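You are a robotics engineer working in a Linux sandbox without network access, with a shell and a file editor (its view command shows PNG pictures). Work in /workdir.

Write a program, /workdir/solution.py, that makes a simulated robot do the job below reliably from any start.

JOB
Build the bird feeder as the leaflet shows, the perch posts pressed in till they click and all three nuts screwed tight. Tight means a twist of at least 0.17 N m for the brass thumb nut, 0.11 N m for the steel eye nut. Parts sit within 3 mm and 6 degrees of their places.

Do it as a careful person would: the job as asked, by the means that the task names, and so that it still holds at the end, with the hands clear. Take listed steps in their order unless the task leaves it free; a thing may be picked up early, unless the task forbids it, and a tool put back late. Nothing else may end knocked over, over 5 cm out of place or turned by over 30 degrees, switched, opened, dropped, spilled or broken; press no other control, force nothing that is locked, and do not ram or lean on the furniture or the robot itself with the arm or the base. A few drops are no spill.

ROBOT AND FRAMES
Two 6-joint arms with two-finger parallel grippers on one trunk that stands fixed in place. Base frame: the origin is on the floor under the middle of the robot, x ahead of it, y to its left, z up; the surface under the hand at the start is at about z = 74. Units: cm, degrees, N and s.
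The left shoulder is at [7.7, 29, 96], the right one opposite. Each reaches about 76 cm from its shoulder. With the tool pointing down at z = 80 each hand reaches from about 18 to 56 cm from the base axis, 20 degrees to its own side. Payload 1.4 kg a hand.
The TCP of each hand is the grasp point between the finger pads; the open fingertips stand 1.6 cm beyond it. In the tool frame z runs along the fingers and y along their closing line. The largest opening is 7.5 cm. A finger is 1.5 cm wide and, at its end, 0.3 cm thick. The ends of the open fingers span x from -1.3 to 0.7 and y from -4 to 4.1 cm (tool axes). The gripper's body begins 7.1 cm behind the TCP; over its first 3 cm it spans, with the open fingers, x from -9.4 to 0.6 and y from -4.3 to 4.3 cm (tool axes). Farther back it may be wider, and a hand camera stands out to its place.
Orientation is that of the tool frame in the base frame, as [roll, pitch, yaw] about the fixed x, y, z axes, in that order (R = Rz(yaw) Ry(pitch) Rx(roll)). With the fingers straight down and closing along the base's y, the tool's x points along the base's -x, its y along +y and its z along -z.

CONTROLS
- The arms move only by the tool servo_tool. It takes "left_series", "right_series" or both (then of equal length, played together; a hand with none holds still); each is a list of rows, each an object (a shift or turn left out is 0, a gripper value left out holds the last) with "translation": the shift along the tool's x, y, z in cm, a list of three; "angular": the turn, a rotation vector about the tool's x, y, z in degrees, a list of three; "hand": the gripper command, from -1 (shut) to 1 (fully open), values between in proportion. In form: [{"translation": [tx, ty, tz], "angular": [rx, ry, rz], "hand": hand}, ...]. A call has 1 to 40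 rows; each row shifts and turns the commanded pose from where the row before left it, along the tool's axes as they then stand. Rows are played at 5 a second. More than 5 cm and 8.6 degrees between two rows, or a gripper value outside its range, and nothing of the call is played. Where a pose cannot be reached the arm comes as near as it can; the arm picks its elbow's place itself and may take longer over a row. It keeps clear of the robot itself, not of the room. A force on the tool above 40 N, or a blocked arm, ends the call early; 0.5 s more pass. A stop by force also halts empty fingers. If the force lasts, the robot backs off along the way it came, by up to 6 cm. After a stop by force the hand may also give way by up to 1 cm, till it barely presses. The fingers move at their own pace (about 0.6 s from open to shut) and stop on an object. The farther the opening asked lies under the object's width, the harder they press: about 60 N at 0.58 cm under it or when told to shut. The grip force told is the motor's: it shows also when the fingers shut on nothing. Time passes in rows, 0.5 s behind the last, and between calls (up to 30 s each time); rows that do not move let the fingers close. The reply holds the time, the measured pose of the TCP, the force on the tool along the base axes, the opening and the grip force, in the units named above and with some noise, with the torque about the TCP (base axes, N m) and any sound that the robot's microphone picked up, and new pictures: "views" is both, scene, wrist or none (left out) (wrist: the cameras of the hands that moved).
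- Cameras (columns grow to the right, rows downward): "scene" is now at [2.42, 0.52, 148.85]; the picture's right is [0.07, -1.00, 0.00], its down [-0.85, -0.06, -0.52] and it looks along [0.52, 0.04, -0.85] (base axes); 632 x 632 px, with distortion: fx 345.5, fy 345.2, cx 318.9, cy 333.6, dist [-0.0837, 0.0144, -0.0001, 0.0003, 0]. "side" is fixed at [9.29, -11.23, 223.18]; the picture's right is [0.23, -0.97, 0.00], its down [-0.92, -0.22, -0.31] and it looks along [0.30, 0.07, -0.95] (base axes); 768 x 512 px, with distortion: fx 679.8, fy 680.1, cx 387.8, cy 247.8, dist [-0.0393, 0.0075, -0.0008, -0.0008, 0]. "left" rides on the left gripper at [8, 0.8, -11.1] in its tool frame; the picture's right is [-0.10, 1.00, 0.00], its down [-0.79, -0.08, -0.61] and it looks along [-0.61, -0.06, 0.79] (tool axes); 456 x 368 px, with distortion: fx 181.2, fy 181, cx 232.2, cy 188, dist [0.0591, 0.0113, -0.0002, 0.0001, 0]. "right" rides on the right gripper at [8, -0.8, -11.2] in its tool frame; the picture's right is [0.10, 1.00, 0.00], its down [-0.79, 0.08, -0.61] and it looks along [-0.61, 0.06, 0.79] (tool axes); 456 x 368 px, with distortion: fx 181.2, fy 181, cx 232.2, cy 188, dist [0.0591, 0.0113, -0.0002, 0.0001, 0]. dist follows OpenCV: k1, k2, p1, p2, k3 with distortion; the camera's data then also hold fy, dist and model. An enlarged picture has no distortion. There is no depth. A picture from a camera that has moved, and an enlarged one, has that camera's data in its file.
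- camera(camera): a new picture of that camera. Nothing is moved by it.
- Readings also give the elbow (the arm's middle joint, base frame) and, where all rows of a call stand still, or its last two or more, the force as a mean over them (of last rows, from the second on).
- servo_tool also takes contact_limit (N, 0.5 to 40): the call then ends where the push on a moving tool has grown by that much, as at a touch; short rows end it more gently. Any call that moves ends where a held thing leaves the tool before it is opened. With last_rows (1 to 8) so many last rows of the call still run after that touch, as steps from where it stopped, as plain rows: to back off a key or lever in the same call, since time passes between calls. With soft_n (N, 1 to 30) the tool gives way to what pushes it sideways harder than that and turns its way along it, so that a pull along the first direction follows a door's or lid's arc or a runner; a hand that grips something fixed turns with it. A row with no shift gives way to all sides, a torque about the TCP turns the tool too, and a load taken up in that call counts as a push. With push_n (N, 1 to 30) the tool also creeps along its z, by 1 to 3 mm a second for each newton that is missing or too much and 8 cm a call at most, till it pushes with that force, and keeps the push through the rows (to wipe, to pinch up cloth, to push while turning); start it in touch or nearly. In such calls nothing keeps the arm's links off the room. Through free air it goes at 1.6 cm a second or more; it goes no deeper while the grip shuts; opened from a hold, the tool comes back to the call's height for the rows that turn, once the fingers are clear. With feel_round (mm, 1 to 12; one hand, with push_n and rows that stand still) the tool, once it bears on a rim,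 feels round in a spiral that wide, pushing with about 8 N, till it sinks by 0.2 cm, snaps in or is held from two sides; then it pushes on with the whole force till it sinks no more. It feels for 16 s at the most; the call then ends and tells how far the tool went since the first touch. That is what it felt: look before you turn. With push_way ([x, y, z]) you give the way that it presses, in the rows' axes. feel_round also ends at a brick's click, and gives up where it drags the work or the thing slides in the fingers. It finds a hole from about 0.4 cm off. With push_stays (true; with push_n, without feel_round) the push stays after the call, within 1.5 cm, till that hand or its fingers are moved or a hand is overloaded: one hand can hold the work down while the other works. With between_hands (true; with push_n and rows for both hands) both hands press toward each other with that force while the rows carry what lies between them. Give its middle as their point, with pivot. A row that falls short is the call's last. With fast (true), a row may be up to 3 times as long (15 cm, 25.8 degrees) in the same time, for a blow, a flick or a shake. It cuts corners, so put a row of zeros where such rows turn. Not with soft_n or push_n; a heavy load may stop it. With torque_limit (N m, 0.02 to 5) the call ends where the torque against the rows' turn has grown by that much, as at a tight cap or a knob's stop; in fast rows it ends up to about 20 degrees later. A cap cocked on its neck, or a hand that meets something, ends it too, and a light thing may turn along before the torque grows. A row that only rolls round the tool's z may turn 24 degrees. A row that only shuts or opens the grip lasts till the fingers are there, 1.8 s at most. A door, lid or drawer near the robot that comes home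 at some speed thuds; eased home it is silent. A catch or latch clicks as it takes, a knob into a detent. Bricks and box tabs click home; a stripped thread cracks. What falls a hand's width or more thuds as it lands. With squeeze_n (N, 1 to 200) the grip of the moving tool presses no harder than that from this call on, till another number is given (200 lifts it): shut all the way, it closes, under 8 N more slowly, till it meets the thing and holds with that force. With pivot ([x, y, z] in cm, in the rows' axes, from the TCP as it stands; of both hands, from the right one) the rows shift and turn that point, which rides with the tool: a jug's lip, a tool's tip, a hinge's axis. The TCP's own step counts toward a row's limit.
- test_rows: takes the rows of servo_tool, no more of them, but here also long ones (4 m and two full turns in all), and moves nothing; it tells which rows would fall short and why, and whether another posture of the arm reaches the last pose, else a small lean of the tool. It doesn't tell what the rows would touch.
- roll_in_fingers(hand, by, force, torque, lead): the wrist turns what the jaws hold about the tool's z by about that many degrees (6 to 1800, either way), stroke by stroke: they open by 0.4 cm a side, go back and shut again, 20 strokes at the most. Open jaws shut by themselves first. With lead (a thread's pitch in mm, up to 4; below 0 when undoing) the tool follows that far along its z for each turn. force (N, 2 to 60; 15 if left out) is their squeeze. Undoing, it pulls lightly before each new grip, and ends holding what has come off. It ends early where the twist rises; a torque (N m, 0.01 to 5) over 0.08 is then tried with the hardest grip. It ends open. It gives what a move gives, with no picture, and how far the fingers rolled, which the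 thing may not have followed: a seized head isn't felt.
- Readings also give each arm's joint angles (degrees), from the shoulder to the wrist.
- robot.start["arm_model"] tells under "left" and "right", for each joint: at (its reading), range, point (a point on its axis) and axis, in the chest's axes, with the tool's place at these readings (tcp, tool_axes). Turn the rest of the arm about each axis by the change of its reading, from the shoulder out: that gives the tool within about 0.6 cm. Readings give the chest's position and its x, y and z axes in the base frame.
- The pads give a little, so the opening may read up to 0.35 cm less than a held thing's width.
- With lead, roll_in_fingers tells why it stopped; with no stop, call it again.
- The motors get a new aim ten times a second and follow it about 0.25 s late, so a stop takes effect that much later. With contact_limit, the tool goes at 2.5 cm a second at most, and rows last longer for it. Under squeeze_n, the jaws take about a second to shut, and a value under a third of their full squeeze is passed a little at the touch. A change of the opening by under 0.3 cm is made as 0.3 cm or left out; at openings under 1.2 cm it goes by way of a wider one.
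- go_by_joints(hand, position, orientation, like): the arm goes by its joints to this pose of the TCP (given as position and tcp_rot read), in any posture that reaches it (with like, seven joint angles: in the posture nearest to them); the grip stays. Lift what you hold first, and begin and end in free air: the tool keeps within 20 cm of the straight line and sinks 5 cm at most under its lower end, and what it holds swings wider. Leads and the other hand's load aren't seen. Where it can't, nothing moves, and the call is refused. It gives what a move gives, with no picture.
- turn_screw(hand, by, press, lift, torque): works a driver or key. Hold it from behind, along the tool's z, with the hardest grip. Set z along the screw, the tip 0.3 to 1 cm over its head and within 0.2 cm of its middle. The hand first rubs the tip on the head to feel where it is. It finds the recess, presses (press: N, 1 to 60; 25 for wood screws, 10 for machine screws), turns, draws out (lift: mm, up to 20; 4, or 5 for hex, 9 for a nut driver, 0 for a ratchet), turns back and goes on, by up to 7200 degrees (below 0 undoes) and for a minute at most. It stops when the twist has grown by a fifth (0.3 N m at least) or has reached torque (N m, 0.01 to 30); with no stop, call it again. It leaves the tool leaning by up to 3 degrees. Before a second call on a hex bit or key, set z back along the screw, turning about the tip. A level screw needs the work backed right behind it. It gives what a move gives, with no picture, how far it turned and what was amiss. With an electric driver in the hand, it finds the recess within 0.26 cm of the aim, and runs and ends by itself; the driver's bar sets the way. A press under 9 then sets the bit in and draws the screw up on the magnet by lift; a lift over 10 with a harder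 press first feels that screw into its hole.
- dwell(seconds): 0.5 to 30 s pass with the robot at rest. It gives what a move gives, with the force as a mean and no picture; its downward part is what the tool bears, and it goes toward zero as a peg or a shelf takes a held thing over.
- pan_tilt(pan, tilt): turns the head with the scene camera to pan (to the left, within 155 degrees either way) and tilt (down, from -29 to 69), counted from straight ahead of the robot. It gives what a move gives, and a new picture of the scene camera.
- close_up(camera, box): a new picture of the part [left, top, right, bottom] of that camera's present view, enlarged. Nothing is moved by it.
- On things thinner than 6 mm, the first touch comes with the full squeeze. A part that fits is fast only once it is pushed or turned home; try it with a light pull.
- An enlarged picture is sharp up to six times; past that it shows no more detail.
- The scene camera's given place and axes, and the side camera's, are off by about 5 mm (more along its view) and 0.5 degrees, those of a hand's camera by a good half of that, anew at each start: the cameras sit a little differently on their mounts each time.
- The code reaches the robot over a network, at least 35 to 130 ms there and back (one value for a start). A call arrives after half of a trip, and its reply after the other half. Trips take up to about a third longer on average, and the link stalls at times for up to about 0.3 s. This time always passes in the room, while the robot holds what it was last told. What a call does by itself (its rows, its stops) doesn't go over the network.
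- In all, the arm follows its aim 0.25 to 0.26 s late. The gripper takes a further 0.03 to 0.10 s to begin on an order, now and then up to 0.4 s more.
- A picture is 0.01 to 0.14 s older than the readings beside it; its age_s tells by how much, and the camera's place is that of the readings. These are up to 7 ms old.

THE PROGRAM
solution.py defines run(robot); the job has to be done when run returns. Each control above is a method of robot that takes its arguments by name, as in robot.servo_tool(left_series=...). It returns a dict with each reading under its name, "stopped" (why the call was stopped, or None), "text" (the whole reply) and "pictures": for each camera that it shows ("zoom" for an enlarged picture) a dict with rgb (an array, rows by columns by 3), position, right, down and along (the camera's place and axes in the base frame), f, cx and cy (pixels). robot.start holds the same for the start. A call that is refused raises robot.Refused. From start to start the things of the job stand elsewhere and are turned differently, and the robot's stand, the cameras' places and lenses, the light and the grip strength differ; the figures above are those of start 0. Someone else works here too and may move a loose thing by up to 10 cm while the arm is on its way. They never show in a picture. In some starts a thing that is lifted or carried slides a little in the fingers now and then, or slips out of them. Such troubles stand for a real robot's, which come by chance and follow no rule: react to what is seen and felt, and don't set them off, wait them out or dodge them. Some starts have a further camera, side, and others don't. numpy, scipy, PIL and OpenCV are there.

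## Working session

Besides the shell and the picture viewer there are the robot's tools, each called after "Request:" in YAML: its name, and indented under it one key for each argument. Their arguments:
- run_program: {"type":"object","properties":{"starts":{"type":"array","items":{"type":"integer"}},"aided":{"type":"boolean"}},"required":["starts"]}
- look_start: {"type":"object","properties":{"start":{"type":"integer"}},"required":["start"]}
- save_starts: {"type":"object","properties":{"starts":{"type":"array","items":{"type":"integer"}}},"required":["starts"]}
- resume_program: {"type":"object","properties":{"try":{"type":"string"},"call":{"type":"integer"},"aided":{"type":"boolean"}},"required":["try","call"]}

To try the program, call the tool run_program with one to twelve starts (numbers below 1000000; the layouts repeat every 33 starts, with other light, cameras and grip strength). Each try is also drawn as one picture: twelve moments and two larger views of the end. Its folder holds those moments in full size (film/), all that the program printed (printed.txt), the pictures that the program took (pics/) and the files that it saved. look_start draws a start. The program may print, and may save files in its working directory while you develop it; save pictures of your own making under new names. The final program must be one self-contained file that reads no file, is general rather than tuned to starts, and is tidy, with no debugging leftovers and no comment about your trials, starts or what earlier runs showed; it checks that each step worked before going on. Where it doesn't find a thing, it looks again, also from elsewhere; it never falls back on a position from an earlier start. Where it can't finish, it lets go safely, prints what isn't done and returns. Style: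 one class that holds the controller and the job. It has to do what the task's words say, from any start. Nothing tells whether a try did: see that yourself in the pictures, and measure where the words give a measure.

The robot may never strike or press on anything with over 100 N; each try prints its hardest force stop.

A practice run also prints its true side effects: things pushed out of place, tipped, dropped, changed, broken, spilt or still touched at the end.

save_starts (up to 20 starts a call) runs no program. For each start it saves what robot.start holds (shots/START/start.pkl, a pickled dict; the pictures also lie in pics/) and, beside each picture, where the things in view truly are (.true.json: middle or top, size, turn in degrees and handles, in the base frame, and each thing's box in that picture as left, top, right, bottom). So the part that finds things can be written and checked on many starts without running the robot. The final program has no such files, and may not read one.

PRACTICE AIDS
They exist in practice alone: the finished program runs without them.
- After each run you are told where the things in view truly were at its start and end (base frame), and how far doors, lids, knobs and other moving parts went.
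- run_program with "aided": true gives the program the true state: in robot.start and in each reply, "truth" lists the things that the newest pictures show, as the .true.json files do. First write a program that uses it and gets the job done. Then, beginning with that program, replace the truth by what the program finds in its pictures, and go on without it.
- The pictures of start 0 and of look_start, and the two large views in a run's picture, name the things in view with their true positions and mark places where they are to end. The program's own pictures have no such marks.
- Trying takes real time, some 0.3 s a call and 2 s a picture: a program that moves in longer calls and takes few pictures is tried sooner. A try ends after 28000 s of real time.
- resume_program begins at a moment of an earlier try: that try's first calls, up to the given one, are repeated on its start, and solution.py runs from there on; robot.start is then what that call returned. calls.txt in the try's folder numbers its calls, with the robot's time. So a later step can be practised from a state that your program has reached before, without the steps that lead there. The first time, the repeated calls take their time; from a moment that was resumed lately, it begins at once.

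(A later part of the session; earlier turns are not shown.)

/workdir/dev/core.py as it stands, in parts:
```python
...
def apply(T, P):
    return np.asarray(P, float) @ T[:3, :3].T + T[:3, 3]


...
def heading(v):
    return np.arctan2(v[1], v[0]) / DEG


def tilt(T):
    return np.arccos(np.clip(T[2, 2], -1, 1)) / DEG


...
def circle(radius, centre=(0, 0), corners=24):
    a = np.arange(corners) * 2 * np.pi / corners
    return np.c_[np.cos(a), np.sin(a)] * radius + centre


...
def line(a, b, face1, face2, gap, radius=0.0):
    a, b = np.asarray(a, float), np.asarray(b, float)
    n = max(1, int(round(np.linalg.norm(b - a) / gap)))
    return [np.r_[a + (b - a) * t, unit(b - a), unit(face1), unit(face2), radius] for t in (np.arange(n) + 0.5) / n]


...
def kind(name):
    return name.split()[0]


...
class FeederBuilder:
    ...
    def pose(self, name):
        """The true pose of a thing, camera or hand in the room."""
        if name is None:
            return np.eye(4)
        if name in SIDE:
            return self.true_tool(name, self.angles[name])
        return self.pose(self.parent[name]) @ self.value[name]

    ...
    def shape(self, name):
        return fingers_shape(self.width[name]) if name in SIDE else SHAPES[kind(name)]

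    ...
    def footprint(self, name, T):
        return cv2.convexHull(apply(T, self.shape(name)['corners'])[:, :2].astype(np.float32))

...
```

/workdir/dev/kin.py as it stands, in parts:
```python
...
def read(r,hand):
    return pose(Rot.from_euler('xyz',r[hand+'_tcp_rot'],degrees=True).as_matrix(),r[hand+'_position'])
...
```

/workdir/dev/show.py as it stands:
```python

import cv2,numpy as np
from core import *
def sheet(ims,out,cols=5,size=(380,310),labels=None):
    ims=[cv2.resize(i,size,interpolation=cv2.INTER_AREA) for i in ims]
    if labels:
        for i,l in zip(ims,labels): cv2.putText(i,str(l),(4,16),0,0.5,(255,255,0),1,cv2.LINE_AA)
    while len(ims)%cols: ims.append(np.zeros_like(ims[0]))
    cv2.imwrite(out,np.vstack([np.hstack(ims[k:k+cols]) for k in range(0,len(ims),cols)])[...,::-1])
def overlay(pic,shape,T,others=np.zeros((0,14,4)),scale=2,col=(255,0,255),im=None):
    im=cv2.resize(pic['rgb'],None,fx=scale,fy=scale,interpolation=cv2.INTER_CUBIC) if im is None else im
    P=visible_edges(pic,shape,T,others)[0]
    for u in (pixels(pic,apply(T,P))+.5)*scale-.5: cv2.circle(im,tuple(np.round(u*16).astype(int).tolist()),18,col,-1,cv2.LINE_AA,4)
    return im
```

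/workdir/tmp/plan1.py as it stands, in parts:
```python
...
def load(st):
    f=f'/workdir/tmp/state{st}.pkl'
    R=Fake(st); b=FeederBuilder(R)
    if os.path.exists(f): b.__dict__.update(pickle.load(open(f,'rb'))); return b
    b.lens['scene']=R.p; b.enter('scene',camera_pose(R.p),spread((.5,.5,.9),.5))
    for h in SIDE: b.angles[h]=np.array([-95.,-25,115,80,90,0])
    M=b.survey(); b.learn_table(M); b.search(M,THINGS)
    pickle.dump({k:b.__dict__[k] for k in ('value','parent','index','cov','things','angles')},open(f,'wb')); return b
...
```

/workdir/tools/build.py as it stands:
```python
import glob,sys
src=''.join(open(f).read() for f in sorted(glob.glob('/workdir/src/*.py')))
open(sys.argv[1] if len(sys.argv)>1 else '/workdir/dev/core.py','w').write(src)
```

View /workdir/tmp/a.jpg

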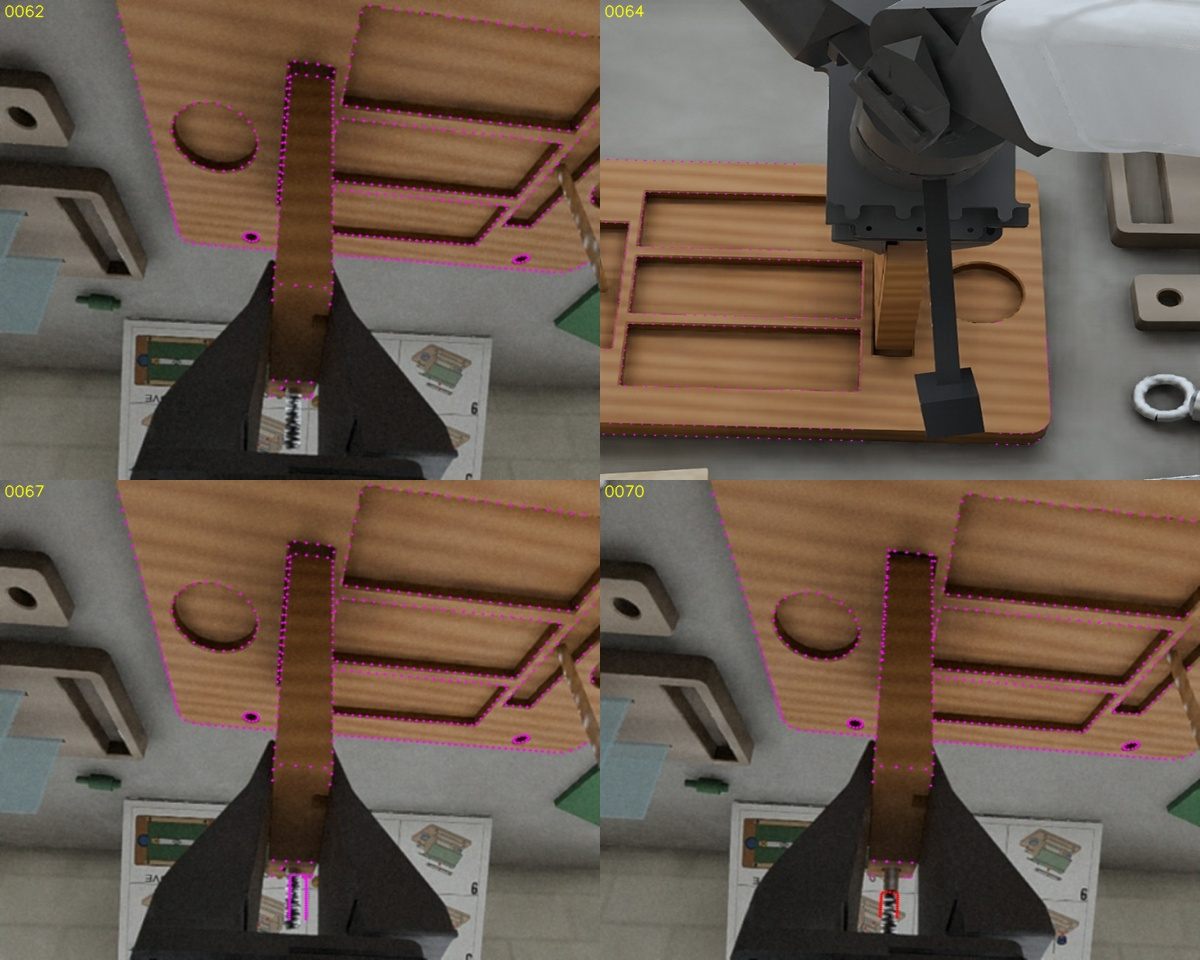

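```bash
cd /workdir && for s in 8 11; do sed -n '/MOVE pane 1/,/Traceback/p' runs/022_start$s/out.txt | cut -c1-110; done;  sed -n '/MOVE pane 1/,/MOVE roof/p' runs/022_start10/out.txt | cut -c1-110 | grep -E 'floor s|seen|lowered|left at|MOVE' | head -70
```

```text
MOVE pane 1 right fit cost 0.7 w0.3 tilt 15 slant 0 to [40.14  3.51 78.  ] grasp at [ 2.65 -0.    6.97]
   [165] right rack s0.67 n74 part0.42 moved0.59 odd12
   [166] right holder s0.78 n261 part1.00 moved0.59 odd38
   [167] right floor s0.81 n220 part0.37 moved0.49 odd20
   [168] right end 1 s0.00 n1 part0.00 moved0.00 odd0
   [169] right pane 1 s0.44 n134 part0.92 moved0.07 odd4
Traceback (most recent call last):
MOVE pane 1 right fit cost 2.2 w0.3 tilt 15 slant 3 to [40.14 -0.75 78.07] grasp at [-0.15  0.    6.97]
   [111] right rack s0.33 n120 part0.67 moved0.61 odd9
   [112] right holder s0.69 n128 part0.51 moved1.48 odd47
   [113] right pane 1 s0.55 n105 part0.96 moved0.88 odd14
Traceback (most recent call last):
MOVE pane 1 right fit cost 0.4 w0.3 tilt 15 slant 0 to [38.98  1.28 78.03] grasp at [ 0.15 -0.    6.97]
   [128] right floor s0.84 n225 part0.38 moved0.05 odd0
   [134] right floor s0.79 n267 part0.48 moved0.09 odd0
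   [141] scene floor s0.74 n231 part0.37 moved0.09 odd2
   [145] right floor s0.81 n251 part0.45 moved0.05 odd1
   [149] right floor s0.85 n27 part0.05 moved0.03 odd1
   [153] right floor s0.57 n33 part0.06 moved0.12 odd10
   [157] scene floor s0.75 n246 part0.40 moved0.04 odd1
   [161] right floor s0.80 n121 part0.22 moved0.05 odd0
   [165] right floor s0.89 n9 part0.02 moved0.02 odd1
#191 159s seen [-1.1  -0.13  6.71 -1.06 -0.01  7.7 ]
#192 161s lowered [-0.94 -0.08  4.97 -0.91  0.01  5.93] [-0.4, -1.2, 2.1]
   [169] scene floor s0.75 n271 part0.44 moved0.01 odd0
#194 164s lowered [ 1.06 -0.34  1.86  1.07 -0.62  1.69] [-0.7, -6.6, 10.4]
   [171] scene floor s0.13 n281 part0.46 moved0.02 odd1
#196 165s lowered [ 0.55 -0.34 -0.16  0.55 -0.51 -0.07] [1.2, -4.8, 11.0]
   [173] scene floor s0.14 n268 part0.43 moved0.02 odd2
   [175] scene floor s0.13 n257 part0.42 moved0.06 odd2
#200 168s left at [-0.02 -0.14 -1.02 -0.01 -0.27 -0.55]
MOVE pane 2 right fit cost 2.1 w0.3 tilt 20 slant 0 to [45.68  0.89 77.96] grasp at [ 2.66 -0.    6.95]
   [180] right floor s0.66 n94 part0.16 moved1.29 odd57
   [187] right floor s0.52 n189 part0.34 moved0.72 odd28
   [194] scene floor s0.13 n151 part0.24 moved0.13 odd5
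   [198] right floor s0.39 n182 part0.33 moved0.52 odd42
   [202] right floor s0.04 n12 part0.02 moved0.11 odd1
   [206] right floor s0.25 n40 part0.07 moved0.56 odd46
   [210] scene floor s0.12 n158 part0.26 moved0.12 odd1
   [214] right floor s0.32 n130 part0.23 moved0.79 odd49
   [218] right floor s0.00 n9 part0.02 moved0.03 odd0
   [222] right floor s0.23 n69 part0.12 moved0.46 odd45
#230 189s seen [ 0.17 -0.2   7.31  0.17 -0.24  7.16]
#231 191s lowered [ 0.73 -0.17  5.88  0.74 -0.11  5.4 ] [3.7, -1.1, 6.0]
   [226] scene floor s0.11 n141 part0.23 moved0.19 odd4
#233 193s lowered [0.54 0.8  0.75 0.54 0.92 0.4 ] [4.8, 0.3, 1.2]
   [228] scene floor s0.06 n175 part0.28 moved0.07 odd3
#235 194s lowered [ 0.51  0.81  0.27  0.52  0.93 -0.03] [2.5, -0.1, -0.3]
   [230] scene floor s0.06 n211 part0.34 moved0.11 odd2
#238 197s left at [ 0.46  1.81  0.07  0.46  1.86 -0.29]
MOVE roof left fit cost 2.0 w2.4 tilt 15 slant 0 to [42.34  1.21 83.79] grasp at [-0.42  0.    6.33]
```

```bash
cd /workdir && cat tmp/plan1.py | head -60; python3 - <<'E'
import json,numpy as np
T=json.load(open('/workdir/tmp/truth20.json'))
print(type(T), list(T)[:3] if isinstance(T,dict) else T[0])
k=list(T)[0]; print(str(T[k])[:600])
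E
ls tmp | head -50; ls shots | head -30
```

```text
import sys; sys.argv=[sys.argv[0],'q']+sys.argv[1:]; exec(open('/workdir/tmp/det2.py').read().split('ims=[]')[0])
import os
ORDER=['wedge','pan','pan']+['post']*4+['rail']*2+['cup']*2+['end']*2+['pane']*2+['roof','bar','thumb','thumb','eye']
def load(st):
    f=f'/workdir/tmp/state{st}.pkl'
    R=Fake(st); b=FeederBuilder(R)
    if os.path.exists(f): b.__dict__.update(pickle.load(open(f,'rb'))); return b
    b.lens['scene']=R.p; b.enter('scene',camera_pose(R.p),spread((.5,.5,.9),.5))
    for h in SIDE: b.angles[h]=np.array([-95.,-25,115,80,90,0])
    M=b.survey(); b.learn_table(M); b.search(M,THINGS)
    pickle.dump({k:b.__dict__[k] for k in ('value','parent','index','cov','things','angles')},open(f,'wb')); return b
if __name__=='__main__':
  for st in map(int,sys.argv[2:]):
    b=load(st); out=[]; b.table=cv2.convexHull(np.vstack([b.footprint(n,b.pose(n)) for n in b.things]))
    for i,k in enumerate(ORDER):
        if i==3 or b.pose('floor')[0,3]>50: b.value['floor'][0,3]=min(41,b.pose('floor')[0,3])
        names=[n for n in b.things if kind(n)==k and n not in b.seat]
        if not names: continue
        t0=time.time(); n=names[0]; s=k
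        for step_ in range(3):
            p=b.plan(n)
            if not p: s+=' NONE%s'%np.round(b.pose(n)[:2,3]); break
            sl=apart(p['reach'],p['grasp'])[1]
            s+=' %s%.1f%s'%(p['hand'][0],p['cost'],'/s%.0f'%sl if sl>1 else '')
            if p['goal']['fits']: break
            b.value[n]=p['target']; b.parent[n]=None; s+='>%s'%np.round(p['target'][:2,3])
        T=p['target'] if p and p['goal']['fits'] else b.pose('floor')@b.free_places(n)[0]
        out.append(s+(' (%.0fs)'%(time.time()-t0) if time.time()-t0>3 else ''))
        b.seat[n]=min(b.free_places(n),key=lambda P:apart(b.pose('floor')@P,T)[0]); b.value[n]=b.seat[n]; b.parent[n]='floor'
    print(st,np.round(b.pose('floor')[:2,3]),' | '.join(out),flush=True)
<class 'dict'> ['0', '1', '2']
[{'name': 'feeder floor', 'centre': [53.6, 11.2, 82.5], 'size': [30.0, 19.0, 16.9], 'yaw': 88.0, 'tilt': 0, 'foot_top_z': [74.0, 90.9], 'box': [161, 174, 303, 276]}, {'name': 'seed wedge', 'centre': [36.9, 13.7, 75.8], 'size': [11.4, 3.9, 3.6], 'yaw': -75.0, 'tilt': 0, 'foot_top_z': [74.0, 77.6], 'box': [206, 125, 271, 166]}, {'name': 'steel seed pan', 'centre': [33.6, -0.6, 74.9], 'size': [11.4, 4.0, 1.8], 'yaw': -66.0, 'tilt': 0, 'foot_top_z': [74.0, 75.8], 'box': [126, 107, 191, 158]}, {'name': 'blue water cup', 'centre': [46.2, -30.6, 75.5], 'size': [4.8, 4.8, 3.0], 'yaw': 170.0, 'tilt': 0
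a.jpg
a.png
b.jpg
b.png
c.png
cal.pkl
cal.py
cal2.pkl
cal2.py
cal3.py
data1.py
det1.py
det2.py
det3.py
fitd.py
ld.py
p1.txt
p2.txt
plan1.py
sides0.png
sides1.png
sides2.png
state0.pkl
state1.pkl
state2.pkl
state3.pkl
state4.pkl
state5.pkl
state6.pkl
state7.pkl
state8.pkl
state9.pkl
t.py
top.txt
truth20.json
0
1
10
11
12
13
14
15
16
17
18
19
2
3
4
5
6
7
8
9
```

```bash
cd /workdir && cat tmp/det2.py | head -40; python3 - <<'E'
import json,numpy as np,cv2,sys
sys.path.insert(0,'/workdir/dev')
T=json.load(open('/workdir/tmp/truth20.json'))
ims=[]
for k in map(str,range(20)):
    im=np.full((300,400,3),255,np.uint8); P=lambda x,y:(int(200-3.2*y),int(300-3.2*x))
    for s in (1,-1): cv2.circle(im,P(6,30*s),int(3.2*46),(200,200,255),1); cv2.circle(im,P(6,30*s),int(3.2*54),(200,255,200),1)
    cv2.line(im,P(16,60),P(16,-60),(0,0,0),1)
    for t in T[k]:
        c=t['centre']; a,b=t['size'][0]/2,t['size'][1]/2; y=np.radians(t['yaw'] or 0); R=np.array([[np.cos(y),-np.sin(y)],[np.sin(y),np.cos(y)]])
        pts=np.array([P(*(np.array(c[:2])+R@q)) for q in ((a,b),(-a,b),(-a,-b),(a,-b))])
        col=(0,100,200) if 'floor' in t['name'] else (0,150,0) if 'roof' in t['name'] or 'post' in t['name'] else (200,100,0) if 'pane' in t['name'] or 'cup' in t['name'] else (60,60,60)
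        cv2.polylines(im,[pts],True,col,1)
    cv2.putText(im,k,(5,20),0,.7,(0,0,0),2); ims.append(im)
    pn=[t for t in T[k] if 'pane' in t['name']]
    print(k,[(t['centre'][:2],t['yaw'],round(float(np.hypot(t['centre'][0]-6,abs(t['centre'][1])-30)),1)) for t in pn])
cv2.imwrite('/workdir/tmp/a.png',np.vstack([np.hstack(ims[i:i+4]) for i in range(0,20,4)]))
E
```

```text
import sys,pickle,time,json; sys.path.insert(0,'/workdir/dev')
from core import *
from show import *
from aid import NAMES
class Fake:
    def __init__(s,st):
        s.L=pickle.load(open(f'/workdir/runs/005_start{st}/log.pkl','rb'))
        s.start=pickle.load(open(f'/workdir/shots/{st}/start.pkl','rb')); s.n=0
        p=s.L[0]['pic']; K=np.array([[p['f'],0,p['cx']],[0,p['f'],p['cy']],[0,0,1]])
        w=dict(p,rgb=cv2.undistort(p['rgb'],K,p['dist']),camera='scene'); del w['dist']
        s.M=mosaic(w,[e['pic'] for e in s.L[1:7]]); s.p=p; s.K=K
    def close_up(s,camera,box):
        s.n+=1
        c=cv2.undistortPoints(np.array([[box[0],box[1]],[box[2],box[3]],[box[0],box[3]],[box[2],box[1]]],float)[:,None],s.K,s.p['dist'])[:,0]
        lo,hi=c.min(0),c.max(0); f=min(632/(hi-lo).max(),1300); k=f/s.M['f']; cx,cy=-lo*f
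        A=np.array([[k,0,cx-k*s.M['cx']],[0,k,cy-k*s.M['cy']]])
        out=dict(s.p,rgb=cv2.warpAffine(s.M['rgb'],A,tuple(int(v) for v in (hi-lo)*f),flags=cv2.INTER_CUBIC),f=f,cx=cx,cy=cy); del out['dist']
        return dict(pictures=dict(zoom=out))
ims=[]
for st in map(int,sys.argv[2:]):
    R=Fake(st); b=FeederBuilder(R); t0=time.time()
    if sys.argv[1]=='v': b.note=print
    b.lens['scene']=R.p; b.enter('scene',camera_pose(R.p),spread((.5,.5,.9),.5))
    for h in SIDE: b.angles[h]=np.array([-95.,-25,115,80,90,0])
    M=b.survey(); b.learn_table(M); b.search(M,THINGS)
    print(st,'time %.1f zooms %d missing'%(time.time()-t0,R.n),[n for n in THINGS if n not in b.things])
    errs=[]
    for t in json.load(open('/workdir/tmp/truth20.json'))[str(st)]:
        k=NAMES.get(t['name'],'post'); c=[np.linalg.norm(apply(b.pose(n),b.shape(n)['middle'])-t['centre']) for n in b.things if kind(n)==k]
        errs.append('%s %.1f'%(k,min(c+[99])))
    print('  ',[e for e in errs if float(e.split()[1])>0.9])
    im=M['rgb'].copy(); view=inv(b.pose('scene'))
    for n in b.things: overlay(M,b.shape(n),view@b.pose(n),b.screens(M,n),1,im=im)
    ims.append(im)
sheet(ims,'/workdir/tmp/a.png',2 if len(ims)>1 else 1,(950,700) if len(ims)>1 else (1500,1100))
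0 [([54.3, -22.0], -87.0, 49.0), ([59.9, -21.7], -87.0, 54.5)]
1 [([44.4, -33.3], -89.0, 38.5), ([50.0, -33.3], -89.0, 44.1)]
2 [([49.9, -18.8], -90.0, 45.3), ([55.5, -18.8], -90.0, 50.8)]
3 [([44.9, -33.8], -90.0, 39.1), ([50.5, -33.8], -90.0, 44.7)]
4 [([54.4, -26.6], -88.0, 48.5), ([60.0, -26.4], -88.0, 54.1)]
5 [([54.9, -28.8], -90.0, 48.9), ([60.5, -28.8], -90.0, 54.5)]
6 [([62.4, -29.0], -88.0, 56.4), ([68.0, -28.8], -88.0, 62.0)]
7 [([44.8, -27.6], -89.0, 38.9), ([50.4, -27.5], -89.0, 44.5)]
8 [([48.9, -28.4], -91.0, 42.9), ([54.5, -28.5], -91.0, 48.5)]
9 [([53.8, -21.4], -89.0, 48.6), ([59.4, -21.3], -89.0, 54.1)]
10 [([44.2, -28.3], -93.0, 38.2), ([49.7, -28.7], -93.0, 43.7)]
11 [([51.9, -33.0], -87.0, 46.0), ([57.5, -32.8], -87.0, 51.6)]
12 [([66.0, -21.8], -89.0, 60.6), ([71.6, -21.7], -89.0, 66.1)]
13 [([50.6, -32.1], -89.0, 44.6), ([56.2, -32.0], -89.0, 50.2)]
14 [([55.8, -28.7], -94.0, 49.8), ([61.3, -29.2], -94.0, 55.3)]
15 [([53.9, -29.1], -92.0, 47.9), ([59.5, -29.3], -92.0, 53.5)]
16 [([49.9, -23.8], -90.0, 44.3), ([55.5, -23.8], -90.0, 49.9)]
17 [([50.1, -35.7], -91.0, 44.5), ([55.7, -35.8], -91.0, 50.0)]
18 [([50.8, -33.2], -87.0, 44.9), ([56.4, -32.9], -87.0, 50.5)]
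19 [([53.4, -30.0], -89.0, 47.4), ([59.0, -30.0], -89.0, 53.0)]
```

View /workdir/tmp/a.png

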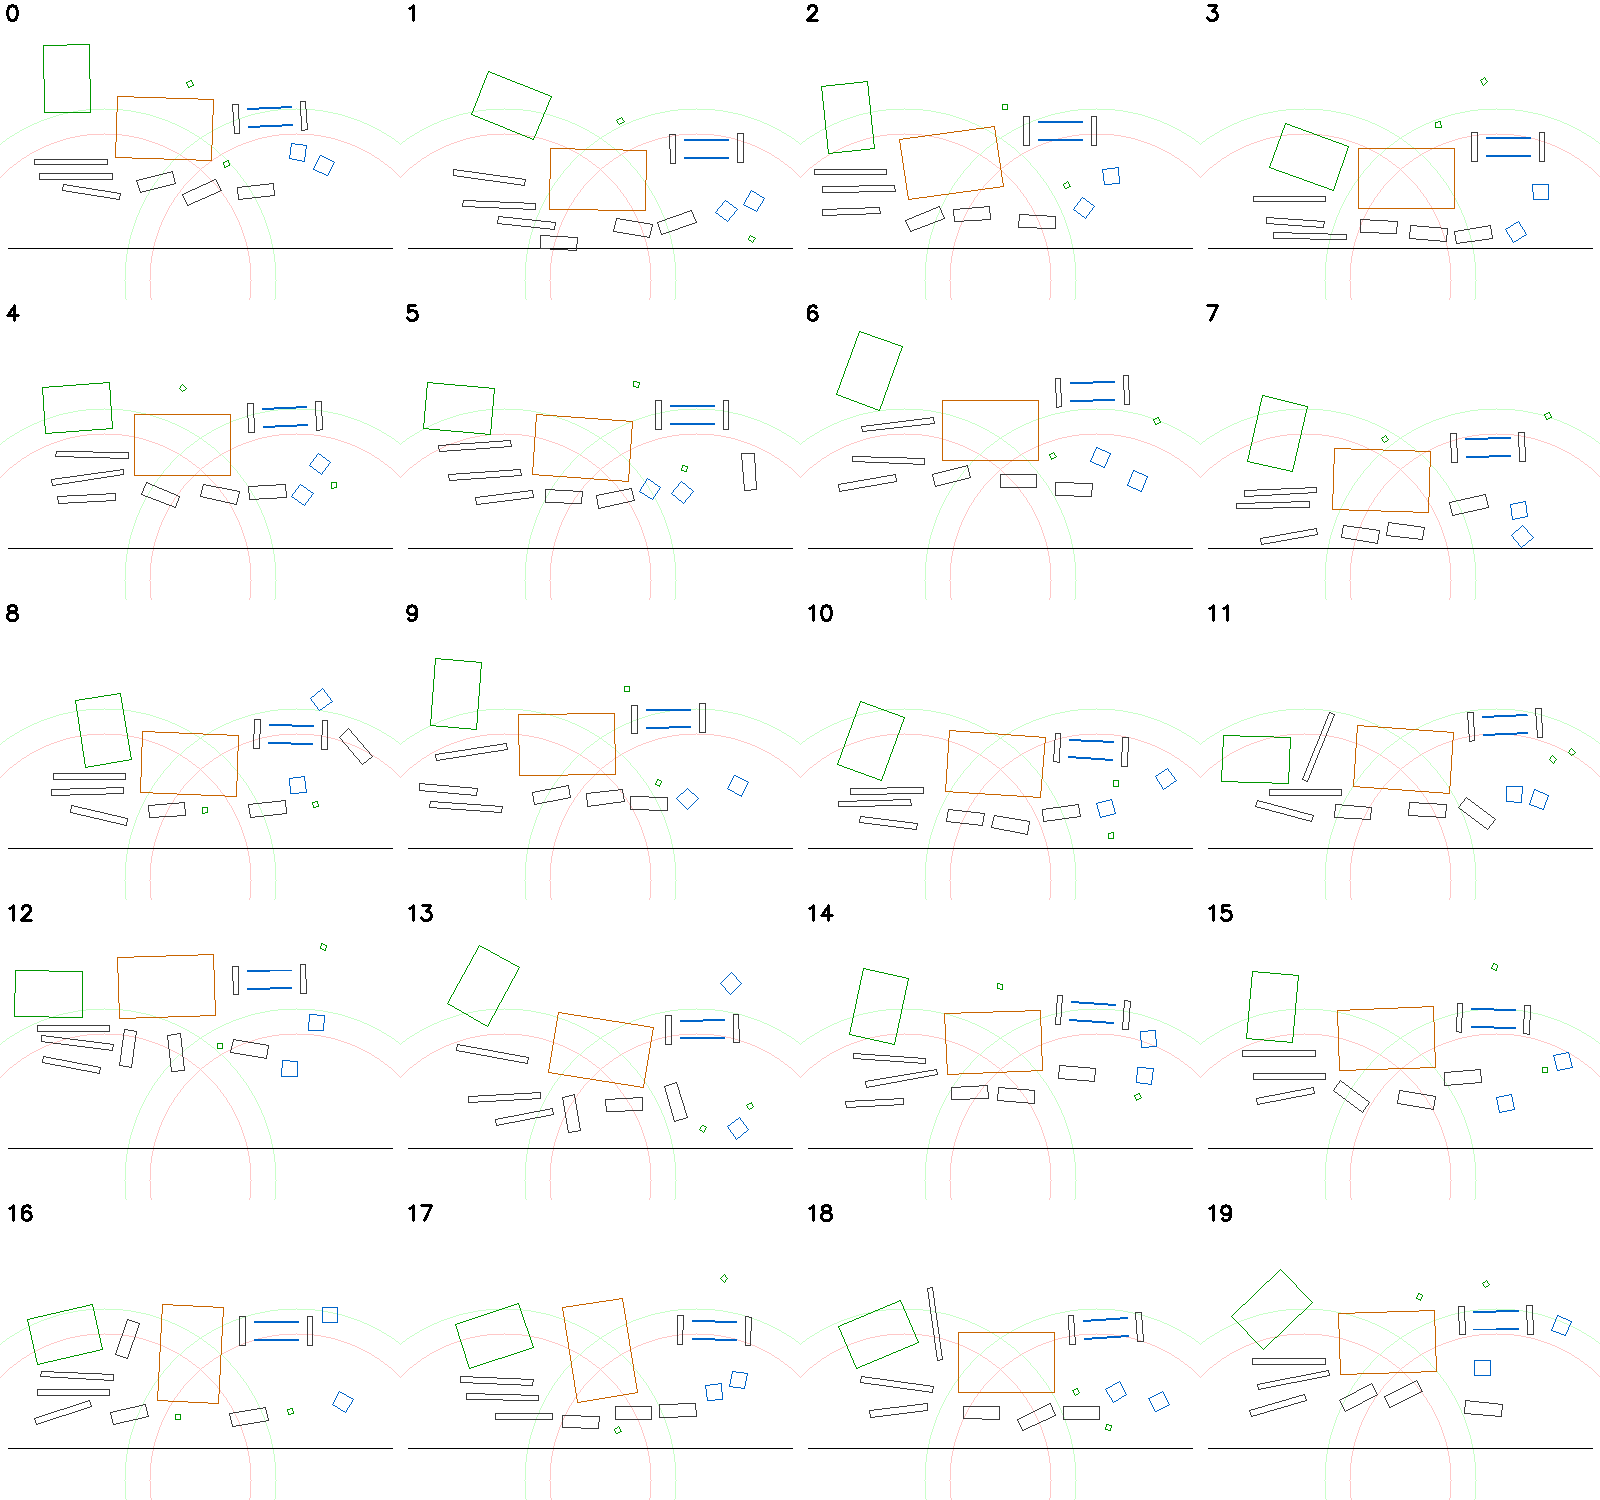

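```bash
cd /workdir && python3 tools/build.py && sed -e "s/        if i==3 or b.pose('floor')\[0,3\]>50: .*/        pass/" -e "s/b=load(st); out=\[\]/b=load(st); b.seat={}; out=[]/" tmp/plan1.py > tmp/plan2.py && nproc && (for s in 0 4 5 6 9; do timeout 500 python3 tmp/plan2.py $s > tmp/p_$s.txt 2>&1 & done; wait; cat tmp/p_0.txt tmp/p_4.txt tmp/p_5.txt tmp/p_6.txt tmp/p_9.txt | cut -c1-900)
```

```text
2
0 [53. 11.] wedge l1.5 | pan l1.5 | pan l4.4 | post l0.4 | post r2.5 | post NONE[ 66. -23.] (4s) | post l9.9/s21>[51. 39.] l2.2 (3s) | rail l1.5 | rail l10.5>[33.  7.] l10.4>[33.  7.] l10.4>[33.  7.] | cup r0.8 | cup r0.3>[33.  0.] l0.2 (3s) | end r2.0>[32.  0.] l1.6 | end r3.2>[32.  0.] l2.8 | pane NONE[ 60. -22.] | pane r5.0 | roof l6.1 | bar l6.6 | thumb r9.6>[32.  0.] l9.6>[32.  0.] l9.6>[32.  0.] (7s) | thumb r9.6>[32.  0.] l9.6>[32.  0.] l9.6>[32.  0.] (5s) | eye r10.1>[30.  1.] r10.1>[30.  1.] r10.1>[30.  1.]
4 [49.  6.] wedge l1.5 | pan l2.2 | pan l1.7 | post l7.7/s21 (5s) | post r2.8 | post NONE[ 73. -18.] (4s) | post r6.1 (4s) | rail l1.5 | rail l2.0 | cup r0.2 | cup r3.5 | end r1.7>[31.  0.] l1.3 (4s) | end r2.2 | pane NONE[ 60. -26.] | pane r6.6/s3 | roof l4.2/s15 | bar l4.1 | thumb r9.6>[31.  0.] l9.6>[31.  0.] l9.6>[31.  0.] (8s) | thumb r15.5/s15>[31.  0.] l9.6>[31.  0.] l9.6>[31.  0.] (5s) | eye r12.3/s8>[30.  2.] r10.1>[30.  2.] r10.1>[30.  2.]
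5 [47.  6.] wedge l1.5 | pan l1.6 | pan r2.3 | post r3.0>[32. -9.] l2.2 (6s) | post r5.0>[33. -9.] l2.2 (5s) | post r3.4>[31. -2.] l2.2 (4s) | post r6.8/s15>[33. -9.] l2.7 (4s) | rail l1.5 | rail l1.8 | cup r0.2 | cup l0.3 | end r1.5>[32.  9.] l1.0 | end r2.2 | pane NONE[ 60. -28.] | pane r2.7 | roof l2.0 | bar l3.4 | thumb r3.8>[32. 10.] l3.2 (3s) | thumb r13.2>[32. 10.] l9.6>[32. 10.] l9.6>[32. 10.] (5s) | eye NONE[ 77. -16.]
6 [53.  3.] wedge l1.8 | pan l1.7 | pan r4.0 | post r2.7 | post r2.2 | post r4.2>[ 37. -11.] l3.3 (5s) | post r6.7>[36. -6.] r5.7 (6s) | rail l1.9 | rail l10.5>[44. 31.] l10.4>[44. 31.] l10.4>[44. 31.] | cup r0.2 | cup r4.5 | end r2.8 | end r2.9>[37.  0.] l1.9 | pane NONE[ 62. -28.] | pane NONE[ 68. -28.] | roof l6.2 | bar l5.7 | thumb r9.6>[37.  8.] l9.6>[37.  8.] l9.6>[37.  8.] (7s) | thumb r9.6>[37. -8.] l9.6>[37. -8.] l9.6>[37. -8.] (5s) | eye NONE[67. -5.]
9 [48. 10.] wedge l1.5 | pan l1.5 | pan l1.7 | post r2.6 | post NONE[67. -9.] (5s) | post l3.2 | post r3.6>[32. -9.] l2.8 (4s) | rail l1.5 | rail l1.5 | cup r0.2 | cup r4.9 | end r1.5>[31.  0.] l1.0 (4s) | end r2.8 | pane r6.5/s6 | pane r6.1 | roof l3.7 | bar l2.9 | thumb r3.3>[31.  0.] l2.7 (3s) | thumb l12.1>[31.  0.] l9.6>[31.  0.] l9.6>[31.  0.] (7s) | eye r10.1>[30.  2.] r10.1>[30.  2.] r10.1>[30.  2.] (3s)
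```

```bash
cd /workdir && cat tmp/p1.txt tmp/p2.txt | cut -c1-700 | grep -o '^[0-9] \|[a-z]* NONE\[[^]]*\]' | tr '\n' ' '; echo; cat > tmp/far.py <<'E'
import sys; sys.argv=[sys.argv[0]]; exec(open('/workdir/tmp/plan1.py').read().split("if __name__")[0])
for st in range(10):
    b=load(st); o=[]
    for n in b.things:
        p=apply(b.pose(n),b.shape(n)['middle']); r=np.hypot(p[0]-6,abs(p[1])-30)
        if r>56 and kind(n) in('post','thumb','eye','cup','pan','bar','rail','wedge','holder'): o.append('%s (%.0f,%.0f) r%.0f h%.0f t%.0f'%(n,p[0],p[1],r,heading(b.pose(n)[:2,2]),tilt(b.pose(n))))
    print(st,'rack',b.pose('rack')[:2,3].round(),'leaf',b.pose('leaflet')[:2,3].round(),o,[n for n in THINGS if n not in b.things])
E
python3 tmp/far.py
```

```text
8  1  2  3  7  0  wedge NONE[37. 14.] 4  pane NONE[ 60. -26.] 5  6  post NONE[36.  6.] pane NONE[ 62. -28.] pane NONE[ 68. -28.] 9  
0 rack [ 57. -22.] leaf [73.  1.] ['post 2 (67,-42) r62 h-156 t90', 'post 3 (68,-22) r62 h17 t90', 'post 4 (67,3) r67 h-73 t90'] []
1 rack [ 47. -32.] leaf [62. -9.] ['eye (68,-36) r63 h-107 t101'] ['wedge', 'cup 2', 'post 4', 'thumb 2']
2 rack [ 52. -19.] leaf [68. 11.] ['post 3 (60,-2) r61 h-98 t90', 'post 4 (61,-7) r60 h-35 t90', 'thumb 2 (61,6) r60 h173 t0'] ['bar']
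3 rack [ 47. -34.] leaf [63.  2.] ['post 1 (67,-26) r61 h-52 t90'] ['rail 2', 'post 3', 'post 4']
4 rack [ 57. -26.] leaf [71.  5.] ['post 1 (66,5) r65 h-134 t90', 'post 3 (73,-20) r68 h-84 t90', 'thumb 2 (74,-27) r68 h80 t0', 'eye (59,-47) r56 h-122 t101'] []
5 rack [ 57. -28.] leaf [73. 12.] ['post 2 (67,-10) r64 h-8 t90', 'post 4 (64,-47) r60 h-128 t90', 'thumb 2 (61,3) r61 h177 t0', 'eye (76,-14) r72 h114 t101'] []
6 rack [ 65. -28.] leaf [74.  1.] ['eye (67,-3) r67 h101 t101'] []
7 rack [ 46. -30.] leaf [63. -3.] [] ['cup 2', 'post 3', 'post 4']
8 rack [ 52. -28.] leaf [69. -0.] ['cup 2 (63,-38) r57 h20 t0', 'post 2 (63,-5) r62 h48 t90', 'post 4 (64,-22) r58 h-98 t90'] []
9 rack [ 56. -22.] leaf [71.  9.] ['post 1 (62,-44) r58 h163 t90', 'post 2 (65,-9) r63 h177 t90', 'thumb 2 (63,7) r62 h-167 t0'] []
```

```bash
cd /workdir && sed -i "s/b=load(st); out=\[\]/b=load(st); b.seat={}; out=[]/" tmp/plan1.py && (for s in "0 5" "4 9"; do timeout 500 python3 tmp/plan1.py $s > "tmp/q_${s// /}.txt" 2>&1 & done; wait; cat tmp/q_05.txt tmp/q_49.txt | cut -c1-900); grep -h '^[0459] ' tmp/p1.txt tmp/p2.txt | cut -c1-330
```

```text
0 [41. 11.] wedge NONE[37. 14.] | pan r4.1 | pan r1.5 | post l0.4 | post r5.0>[ 38. -14.] l2.2 | post NONE[ 66. -23.] | post l8.7/s30>[51. 44.] l2.6 | rail l1.5 | rail l1.5 | cup r0.4 | cup r3.5 | end r1.0>[31. -9.] l0.5 | end r2.5 | pane r5.1/s6 | pane r4.6 | roof l4.7 | bar l1.9 | thumb r2.1>[31. -9.] l1.5 | thumb l2.7 | eye l5.7>[36. 33.] l0.8
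5 [41.  6.] wedge l1.5 | pan l1.6 | pan r2.3 | post r3.0>[ 38. -41.] r2.2 | post r5.8>[ 40. -30.] l3.0 | post r3.6>[ 42. -21.] l2.2 | post r6.5/s15>[ 35. -34.] l2.4 | rail l1.5 | rail l1.5 | cup r0.2 | cup l0.3 | end r1.2>[ 34. -14.] l0.8 | end r1.7 | pane r6.7/s6 | pane r2.9 | roof l2.1 | bar l2.3 | thumb r3.3 | thumb l3.7>[33. 28.] l1.6 | eye NONE[ 77. -16.]
4 [41.  6.] wedge l1.5 | pan l2.2 | pan l1.7 | post r5.8/s15 | post r3.0>[ 31. -16.] l2.2 | post NONE[ 73. -18.] | post l3.3 | rail l1.5 | rail l1.5 | cup r0.2 | cup r2.2 | end r1.5>[ 30. -14.] l1.0 | end r1.6 | pane NONE[ 60. -26.] | pane r3.1 | roof l4.2/s8 | bar l2.3 | thumb r2.2>[ 30. -15.] l1.6 | thumb r15.5/s15>[ 30. -15.] l9.6>[ 30. -15.] l9.6>[ 30. -15.] | eye r12.3/s8>[ 29. -13.] r10.1>[ 29. -13.] r10.1>[ 29. -13.]
9 [41. 10.] wedge l1.5 | pan l1.5 | pan l1.7 | post r2.6 | post NONE[67. -9.] | post l3.6 | post r3.4>[ 32. -13.] l2.6 | rail l1.5 | rail l1.5 | cup r0.3 | cup r2.8 | end r1.0>[ 31. -11.] l0.6 | end r2.1 | pane r3.3/s6 | pane r4.5 | roof l3.7 | bar l2.2 | thumb r2.1>[ 31. -11.] l1.5 | thumb l5.2>[ 31. -11.] l3.3 | eye r10.1>[30. -9.] l10.1>[31. -9.] l10.1>[31. -9.]
0 [41. 11.] wedge NONE[37. 14.] | pan r4.5 | pan l1.9 | post l0.4 | post r2.7 | post r11.8/s35>[ 32. -11.] l2.2 | post l7.4/s15>[30. -7.] r2.0 | rail l1.5 | rail l1.5 | cup r0.5 | cup r0.3>[ 32. -10.] l0.2 | end l2.3 | end r0.9 | pane r3.4/s6 | pane r2.6 | roof l2.4 | bar l1.9 | thumb r1.5 | thumb l0.7 | eye l5.1>[36. 33.] l0.3
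4 [41.  6.] wedge l2.5 | pan l2.0 | pan l2.1 | post r6.1/s20 | post r2.8>[ 29. -12.] r2.0 | post r10.7/s35>[ 29. -12.] r2.0 | post l3.2 | rail l1.5 | rail l1.5 | cup r0.5 | cup l1.5 | end r2.1 | end r0.6 | pane NONE[ 60. -26.] | pane r1.4 | roof l3.8/s10 | bar l2.3 | thumb r0.9 | thumb r6.2/s20>[ 30. -15.] l0.7 | eye r7.0/s10>[ 
5 [41.  6.] wedge l2.4 | pan l1.7 | pan r4.5 | post r2.8>[ 38. -41.] r2.0 | post r4.4>[ 45. -36.] r2.0 | post r3.3>[ 45. -36.] r2.1 | post r6.7/s20>[ 35. -34.] l2.2 | rail l1.5 | rail l1.5 | cup r0.3 | cup l0.3 | end r2.2 | end r0.6 | pane r5.2/s6 | pane r1.4 | roof l2.2 | bar l2.3 | thumb r0.9 | thumb l4.2/s20 | eye r11.1/s44>[
9 [41. 10.] wedge l2.4 | pan l1.7 | pan l1.7 | post r2.6 | post l10.1/s32>[ 40. -28.] r2.0 | post r2.8 | post r2.8>[ 28. -23.] l2.0 | rail l1.5 | rail l1.5 | cup r0.4 | cup r0.3>[ 32. -12.] l0.2 | end l1.8 | end r0.7 | pane r2.4/s6 | pane r2.5 | roof l2.2 | bar l2.1 | thumb r1.1 | thumb l4.4/s20 | eye r10.1>[30. -9.] r5.1>[ 31. 
```

```bash
cd /workdir && grep -h -E 'MOVE|left at|press|SNAP.*post' runs/019_start8/out.txt runs/020_start8/out.txt runs/021_start8/out.txt | cut -c1-120 | head -64; cat >> tmp/far.py <<'E'
for st in range(10):
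    b=load(st); print(st,'holder',b.pose('holder')[:2,3].round(),round(heading(b.pose('holder')[:2,0])),'gap %.1f'%(b.footprint('rack',b.pose('rack'))[:,0,0].min()-b.footprint('holder',b.pose('holder'))[:,0,0].max()),'posts in it',[n for n in b.things if b.parent[n]=='holder'])
E
python3 tmp/far.py | tail -10
```

```text
MOVE post 3 right table cost 5.7 w1.6 tilt 0 slant 0 to [ 30.   -20.98  74.8 ] grasp at [0.   1.05 1.65]
SNAP 166 post 3 t=182
MOVE post 3 right fit cost 4.9 w1.6 tilt 50 slant 0 to [34.02 -6.38 75.06] grasp at [0.   1.12 2.71]
#193 214s left at [0.08 0.02 0.28]
SNAP 193 post 3 t=214
#203 230s press [34.5  -6.21 77.65] [-1.2, 0.1, 8.5] False
#204 231s press [34.48 -6.24 77.61] [-1.0, 1.0, 11.5] False
#205 232s press [34.44 -6.23 77.45] [-1.3, 2.0, 17.6] True
SNAP 208 post 3 pressed t=235
MOVE post 1 right table cost 5.8 w1.6 tilt 0 slant 0 to [28.69 -1.9  74.8 ] grasp at [0.   1.05 1.65]
SNAP 230 post 1 t=257
MOVE post 1 left fit cost 5.0 w1.6 tilt 45 slant 0 to [34.49 13.58 75.06] grasp at [0.   1.06 2.81]
#264 294s left at [-0.07  0.04  0.11]
SNAP 264 post 1 t=294
#274 302s press [34.61 13.38 77.54] [-2.8, 0.8, 6.7] False
#275 304s press [34.63 13.47 77.38] [-1.8, -1.1, 12.7] True
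SNAP 278 post 1 pressed t=307
MOVE post 2 left table cost 11.8 w1.6 tilt 0 slant 32 to [29.69 23.9  74.8 ] grasp at [0.   1.05 1.85]
    do(n); print('CLICK',b.press_post(n)); b.snap(n+' pressed')
MOVE post 2 left table cost 10.4 w4.0 tilt 45 slant 0 to [44.   39.98 74.8 ] grasp at [0.71 1.06 2.03]
SNAP 302 post 2 t=345
MOVE post 2 left fit cost 5.9 w1.6 tilt 50 slant 0 to [50.89 13.21 74.97] grasp at [0.   1.09 2.43]
#330 382s left at [0.02 0.1  0.06]
SNAP 330 post 2 t=382
#340 392s press [51.02 12.98 77.45] [-1.9, 0.0, 1.9] False
#341 392s press [51.01 12.95 77.37] [-0.2, 1.0, 7.0] False
#342 394s press [50.95 12.87 77.27] [2.1, 1.3, 10.7] False
#343 394s press [50.95 12.87 77.21] [-1.7, 2.0, 13.6] False
#344 395s press [50.92 12.87 77.15] [0.6, 1.4, 18.6] False
#345 396s press [50.9  12.86 77.06] [1.0, 2.6, 23.2] False
#346 397s press [50.83 12.85 76.98] [-0.8, 4.6, 24.8] False
#347 398s press [50.69 12.9  76.87] [-0.6, 4.8, 29.1] False
#348 399s press [50.56 12.92 76.54] [-1.0, 4.7, 28.2] False
#349 400s press [50.48 12.96 76.36] [-0.2, 3.9, 29.7] False
#350 401s press [50.45 12.92 76.29] [-1.4, 5.8, 36.6] False
SNAP 353 post 2 pressed t=406
MOVE post 4 right table cost 9.7 w1.6 tilt 0 slant 15 to [ 30.69 -24.9   74.8 ] grasp at [0.   1.05 1.65]
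SNAP 378 post 4 t=452
MOVE post 4 right fit cost 5.7 w1.6 tilt 50 slant 0 to [50.36 -6.86 74.99] grasp at [0.   1.09 2.43]
#409 481s left at [-0.04  0.11  0.04]
SNAP 409 post 4 t=481
#418 491s press [50.9  -6.92 77.49] [1.2, 1.0, 6.5] False
#419 492s press [50.88 -6.93 77.43] [2.8, 1.9, 10.2] False
#420 492s press [50.86 -6.92 77.38] [0.8, -0.2, 13.2] False
#421 494s press [50.83 -6.93 77.28] [-1.2, -0.4, 15.8] False
#422 494s press [50.8  -6.94 77.21] [-0.2, -0.1, 21.0] False
#423 495s press [50.79 -6.96 77.12] [-1.6, -0.8, 25.3] False
#424 496s press [50.69 -7.03 77.02] [-1.9, 0.1, 26.6] False
#425 497s press [50.59 -7.06 76.82] [-4.0, -1.4, 28.8] False
#426 498s press [50.54 -7.13 76.53] [-4.6, -0.2, 29.5] False
#427 499s press [50.44 -7.14 76.37] [-2.3, -0.2, 33.0] False
#428 500s press [50.46 -7.18 76.28] [-5.0, -1.6, 37.9] False
SNAP 431 post 4 pressed t=504
MOVE rail 1 left fit cost 1.5 w1.8 tilt 0 slant 0 to [34.21  3.52 77.85] grasp at [-0.1   0.    1.85]
#470 545s left at [ 0.03  0.02  0.16  0.03 -0.03  0.05]
MOVE rail 2 left fit cost 1.9 w1.8 tilt 10 slant 0 to [50.67  3.08 77.76] grasp at [-2.82  0.    1.81]
#507 584s left at [0.07 0.05 0.25 0.07 0.04 0.14]
#419 495s press [50.97 -6.75 77.95] [2.9, 0.6, 6.2] False
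#420 496s press [50.93 -6.72 77.83] [-3.2, -1.0, 7.5] False
#421 497s press [50.94 -6.74 77.78] [-2.7, -0.7, 11.5] False
#422 498s press [50.91 -6.77 77.63] [-1.1, 0.1, 16.0] True
SNAP 425 post 4 pressed t=502 wall 54 cpu 5 {'test_rows': 4, 'servo_tool': 41, 'close_up': 3}
#436 532s press [51.05 12.99 78.07] [0.6, -0.8, 2.8] False
#437 533s press [51.01 12.94 78.02] [1.2, 0.1, 6.7] False
0 holder [ 44. -14.] -78 gap 3.9 posts in it ['post 1']
1 holder [ 37. -29.] 90 gap 2.8 posts in it []
2 holder [ 41. -14.] 90 gap 3.3 posts in it []
3 holder [ 36. -29.] 90 gap 3.5 posts in it []
4 holder [ 47. -24.] -90 gap 2.7 posts in it []
5 holder [ 47. -24.] 90 gap 3.5 posts in it []
6 holder [ 52. -24.] 90 gap 5.5 posts in it []
7 holder [ 36. -25.] -90 gap 3.3 posts in it []
8 holder [ 42. -24.] -90 gap 2.3 posts in it []
9 holder [ 46. -20.] -90 gap 2.2 posts in it []
```

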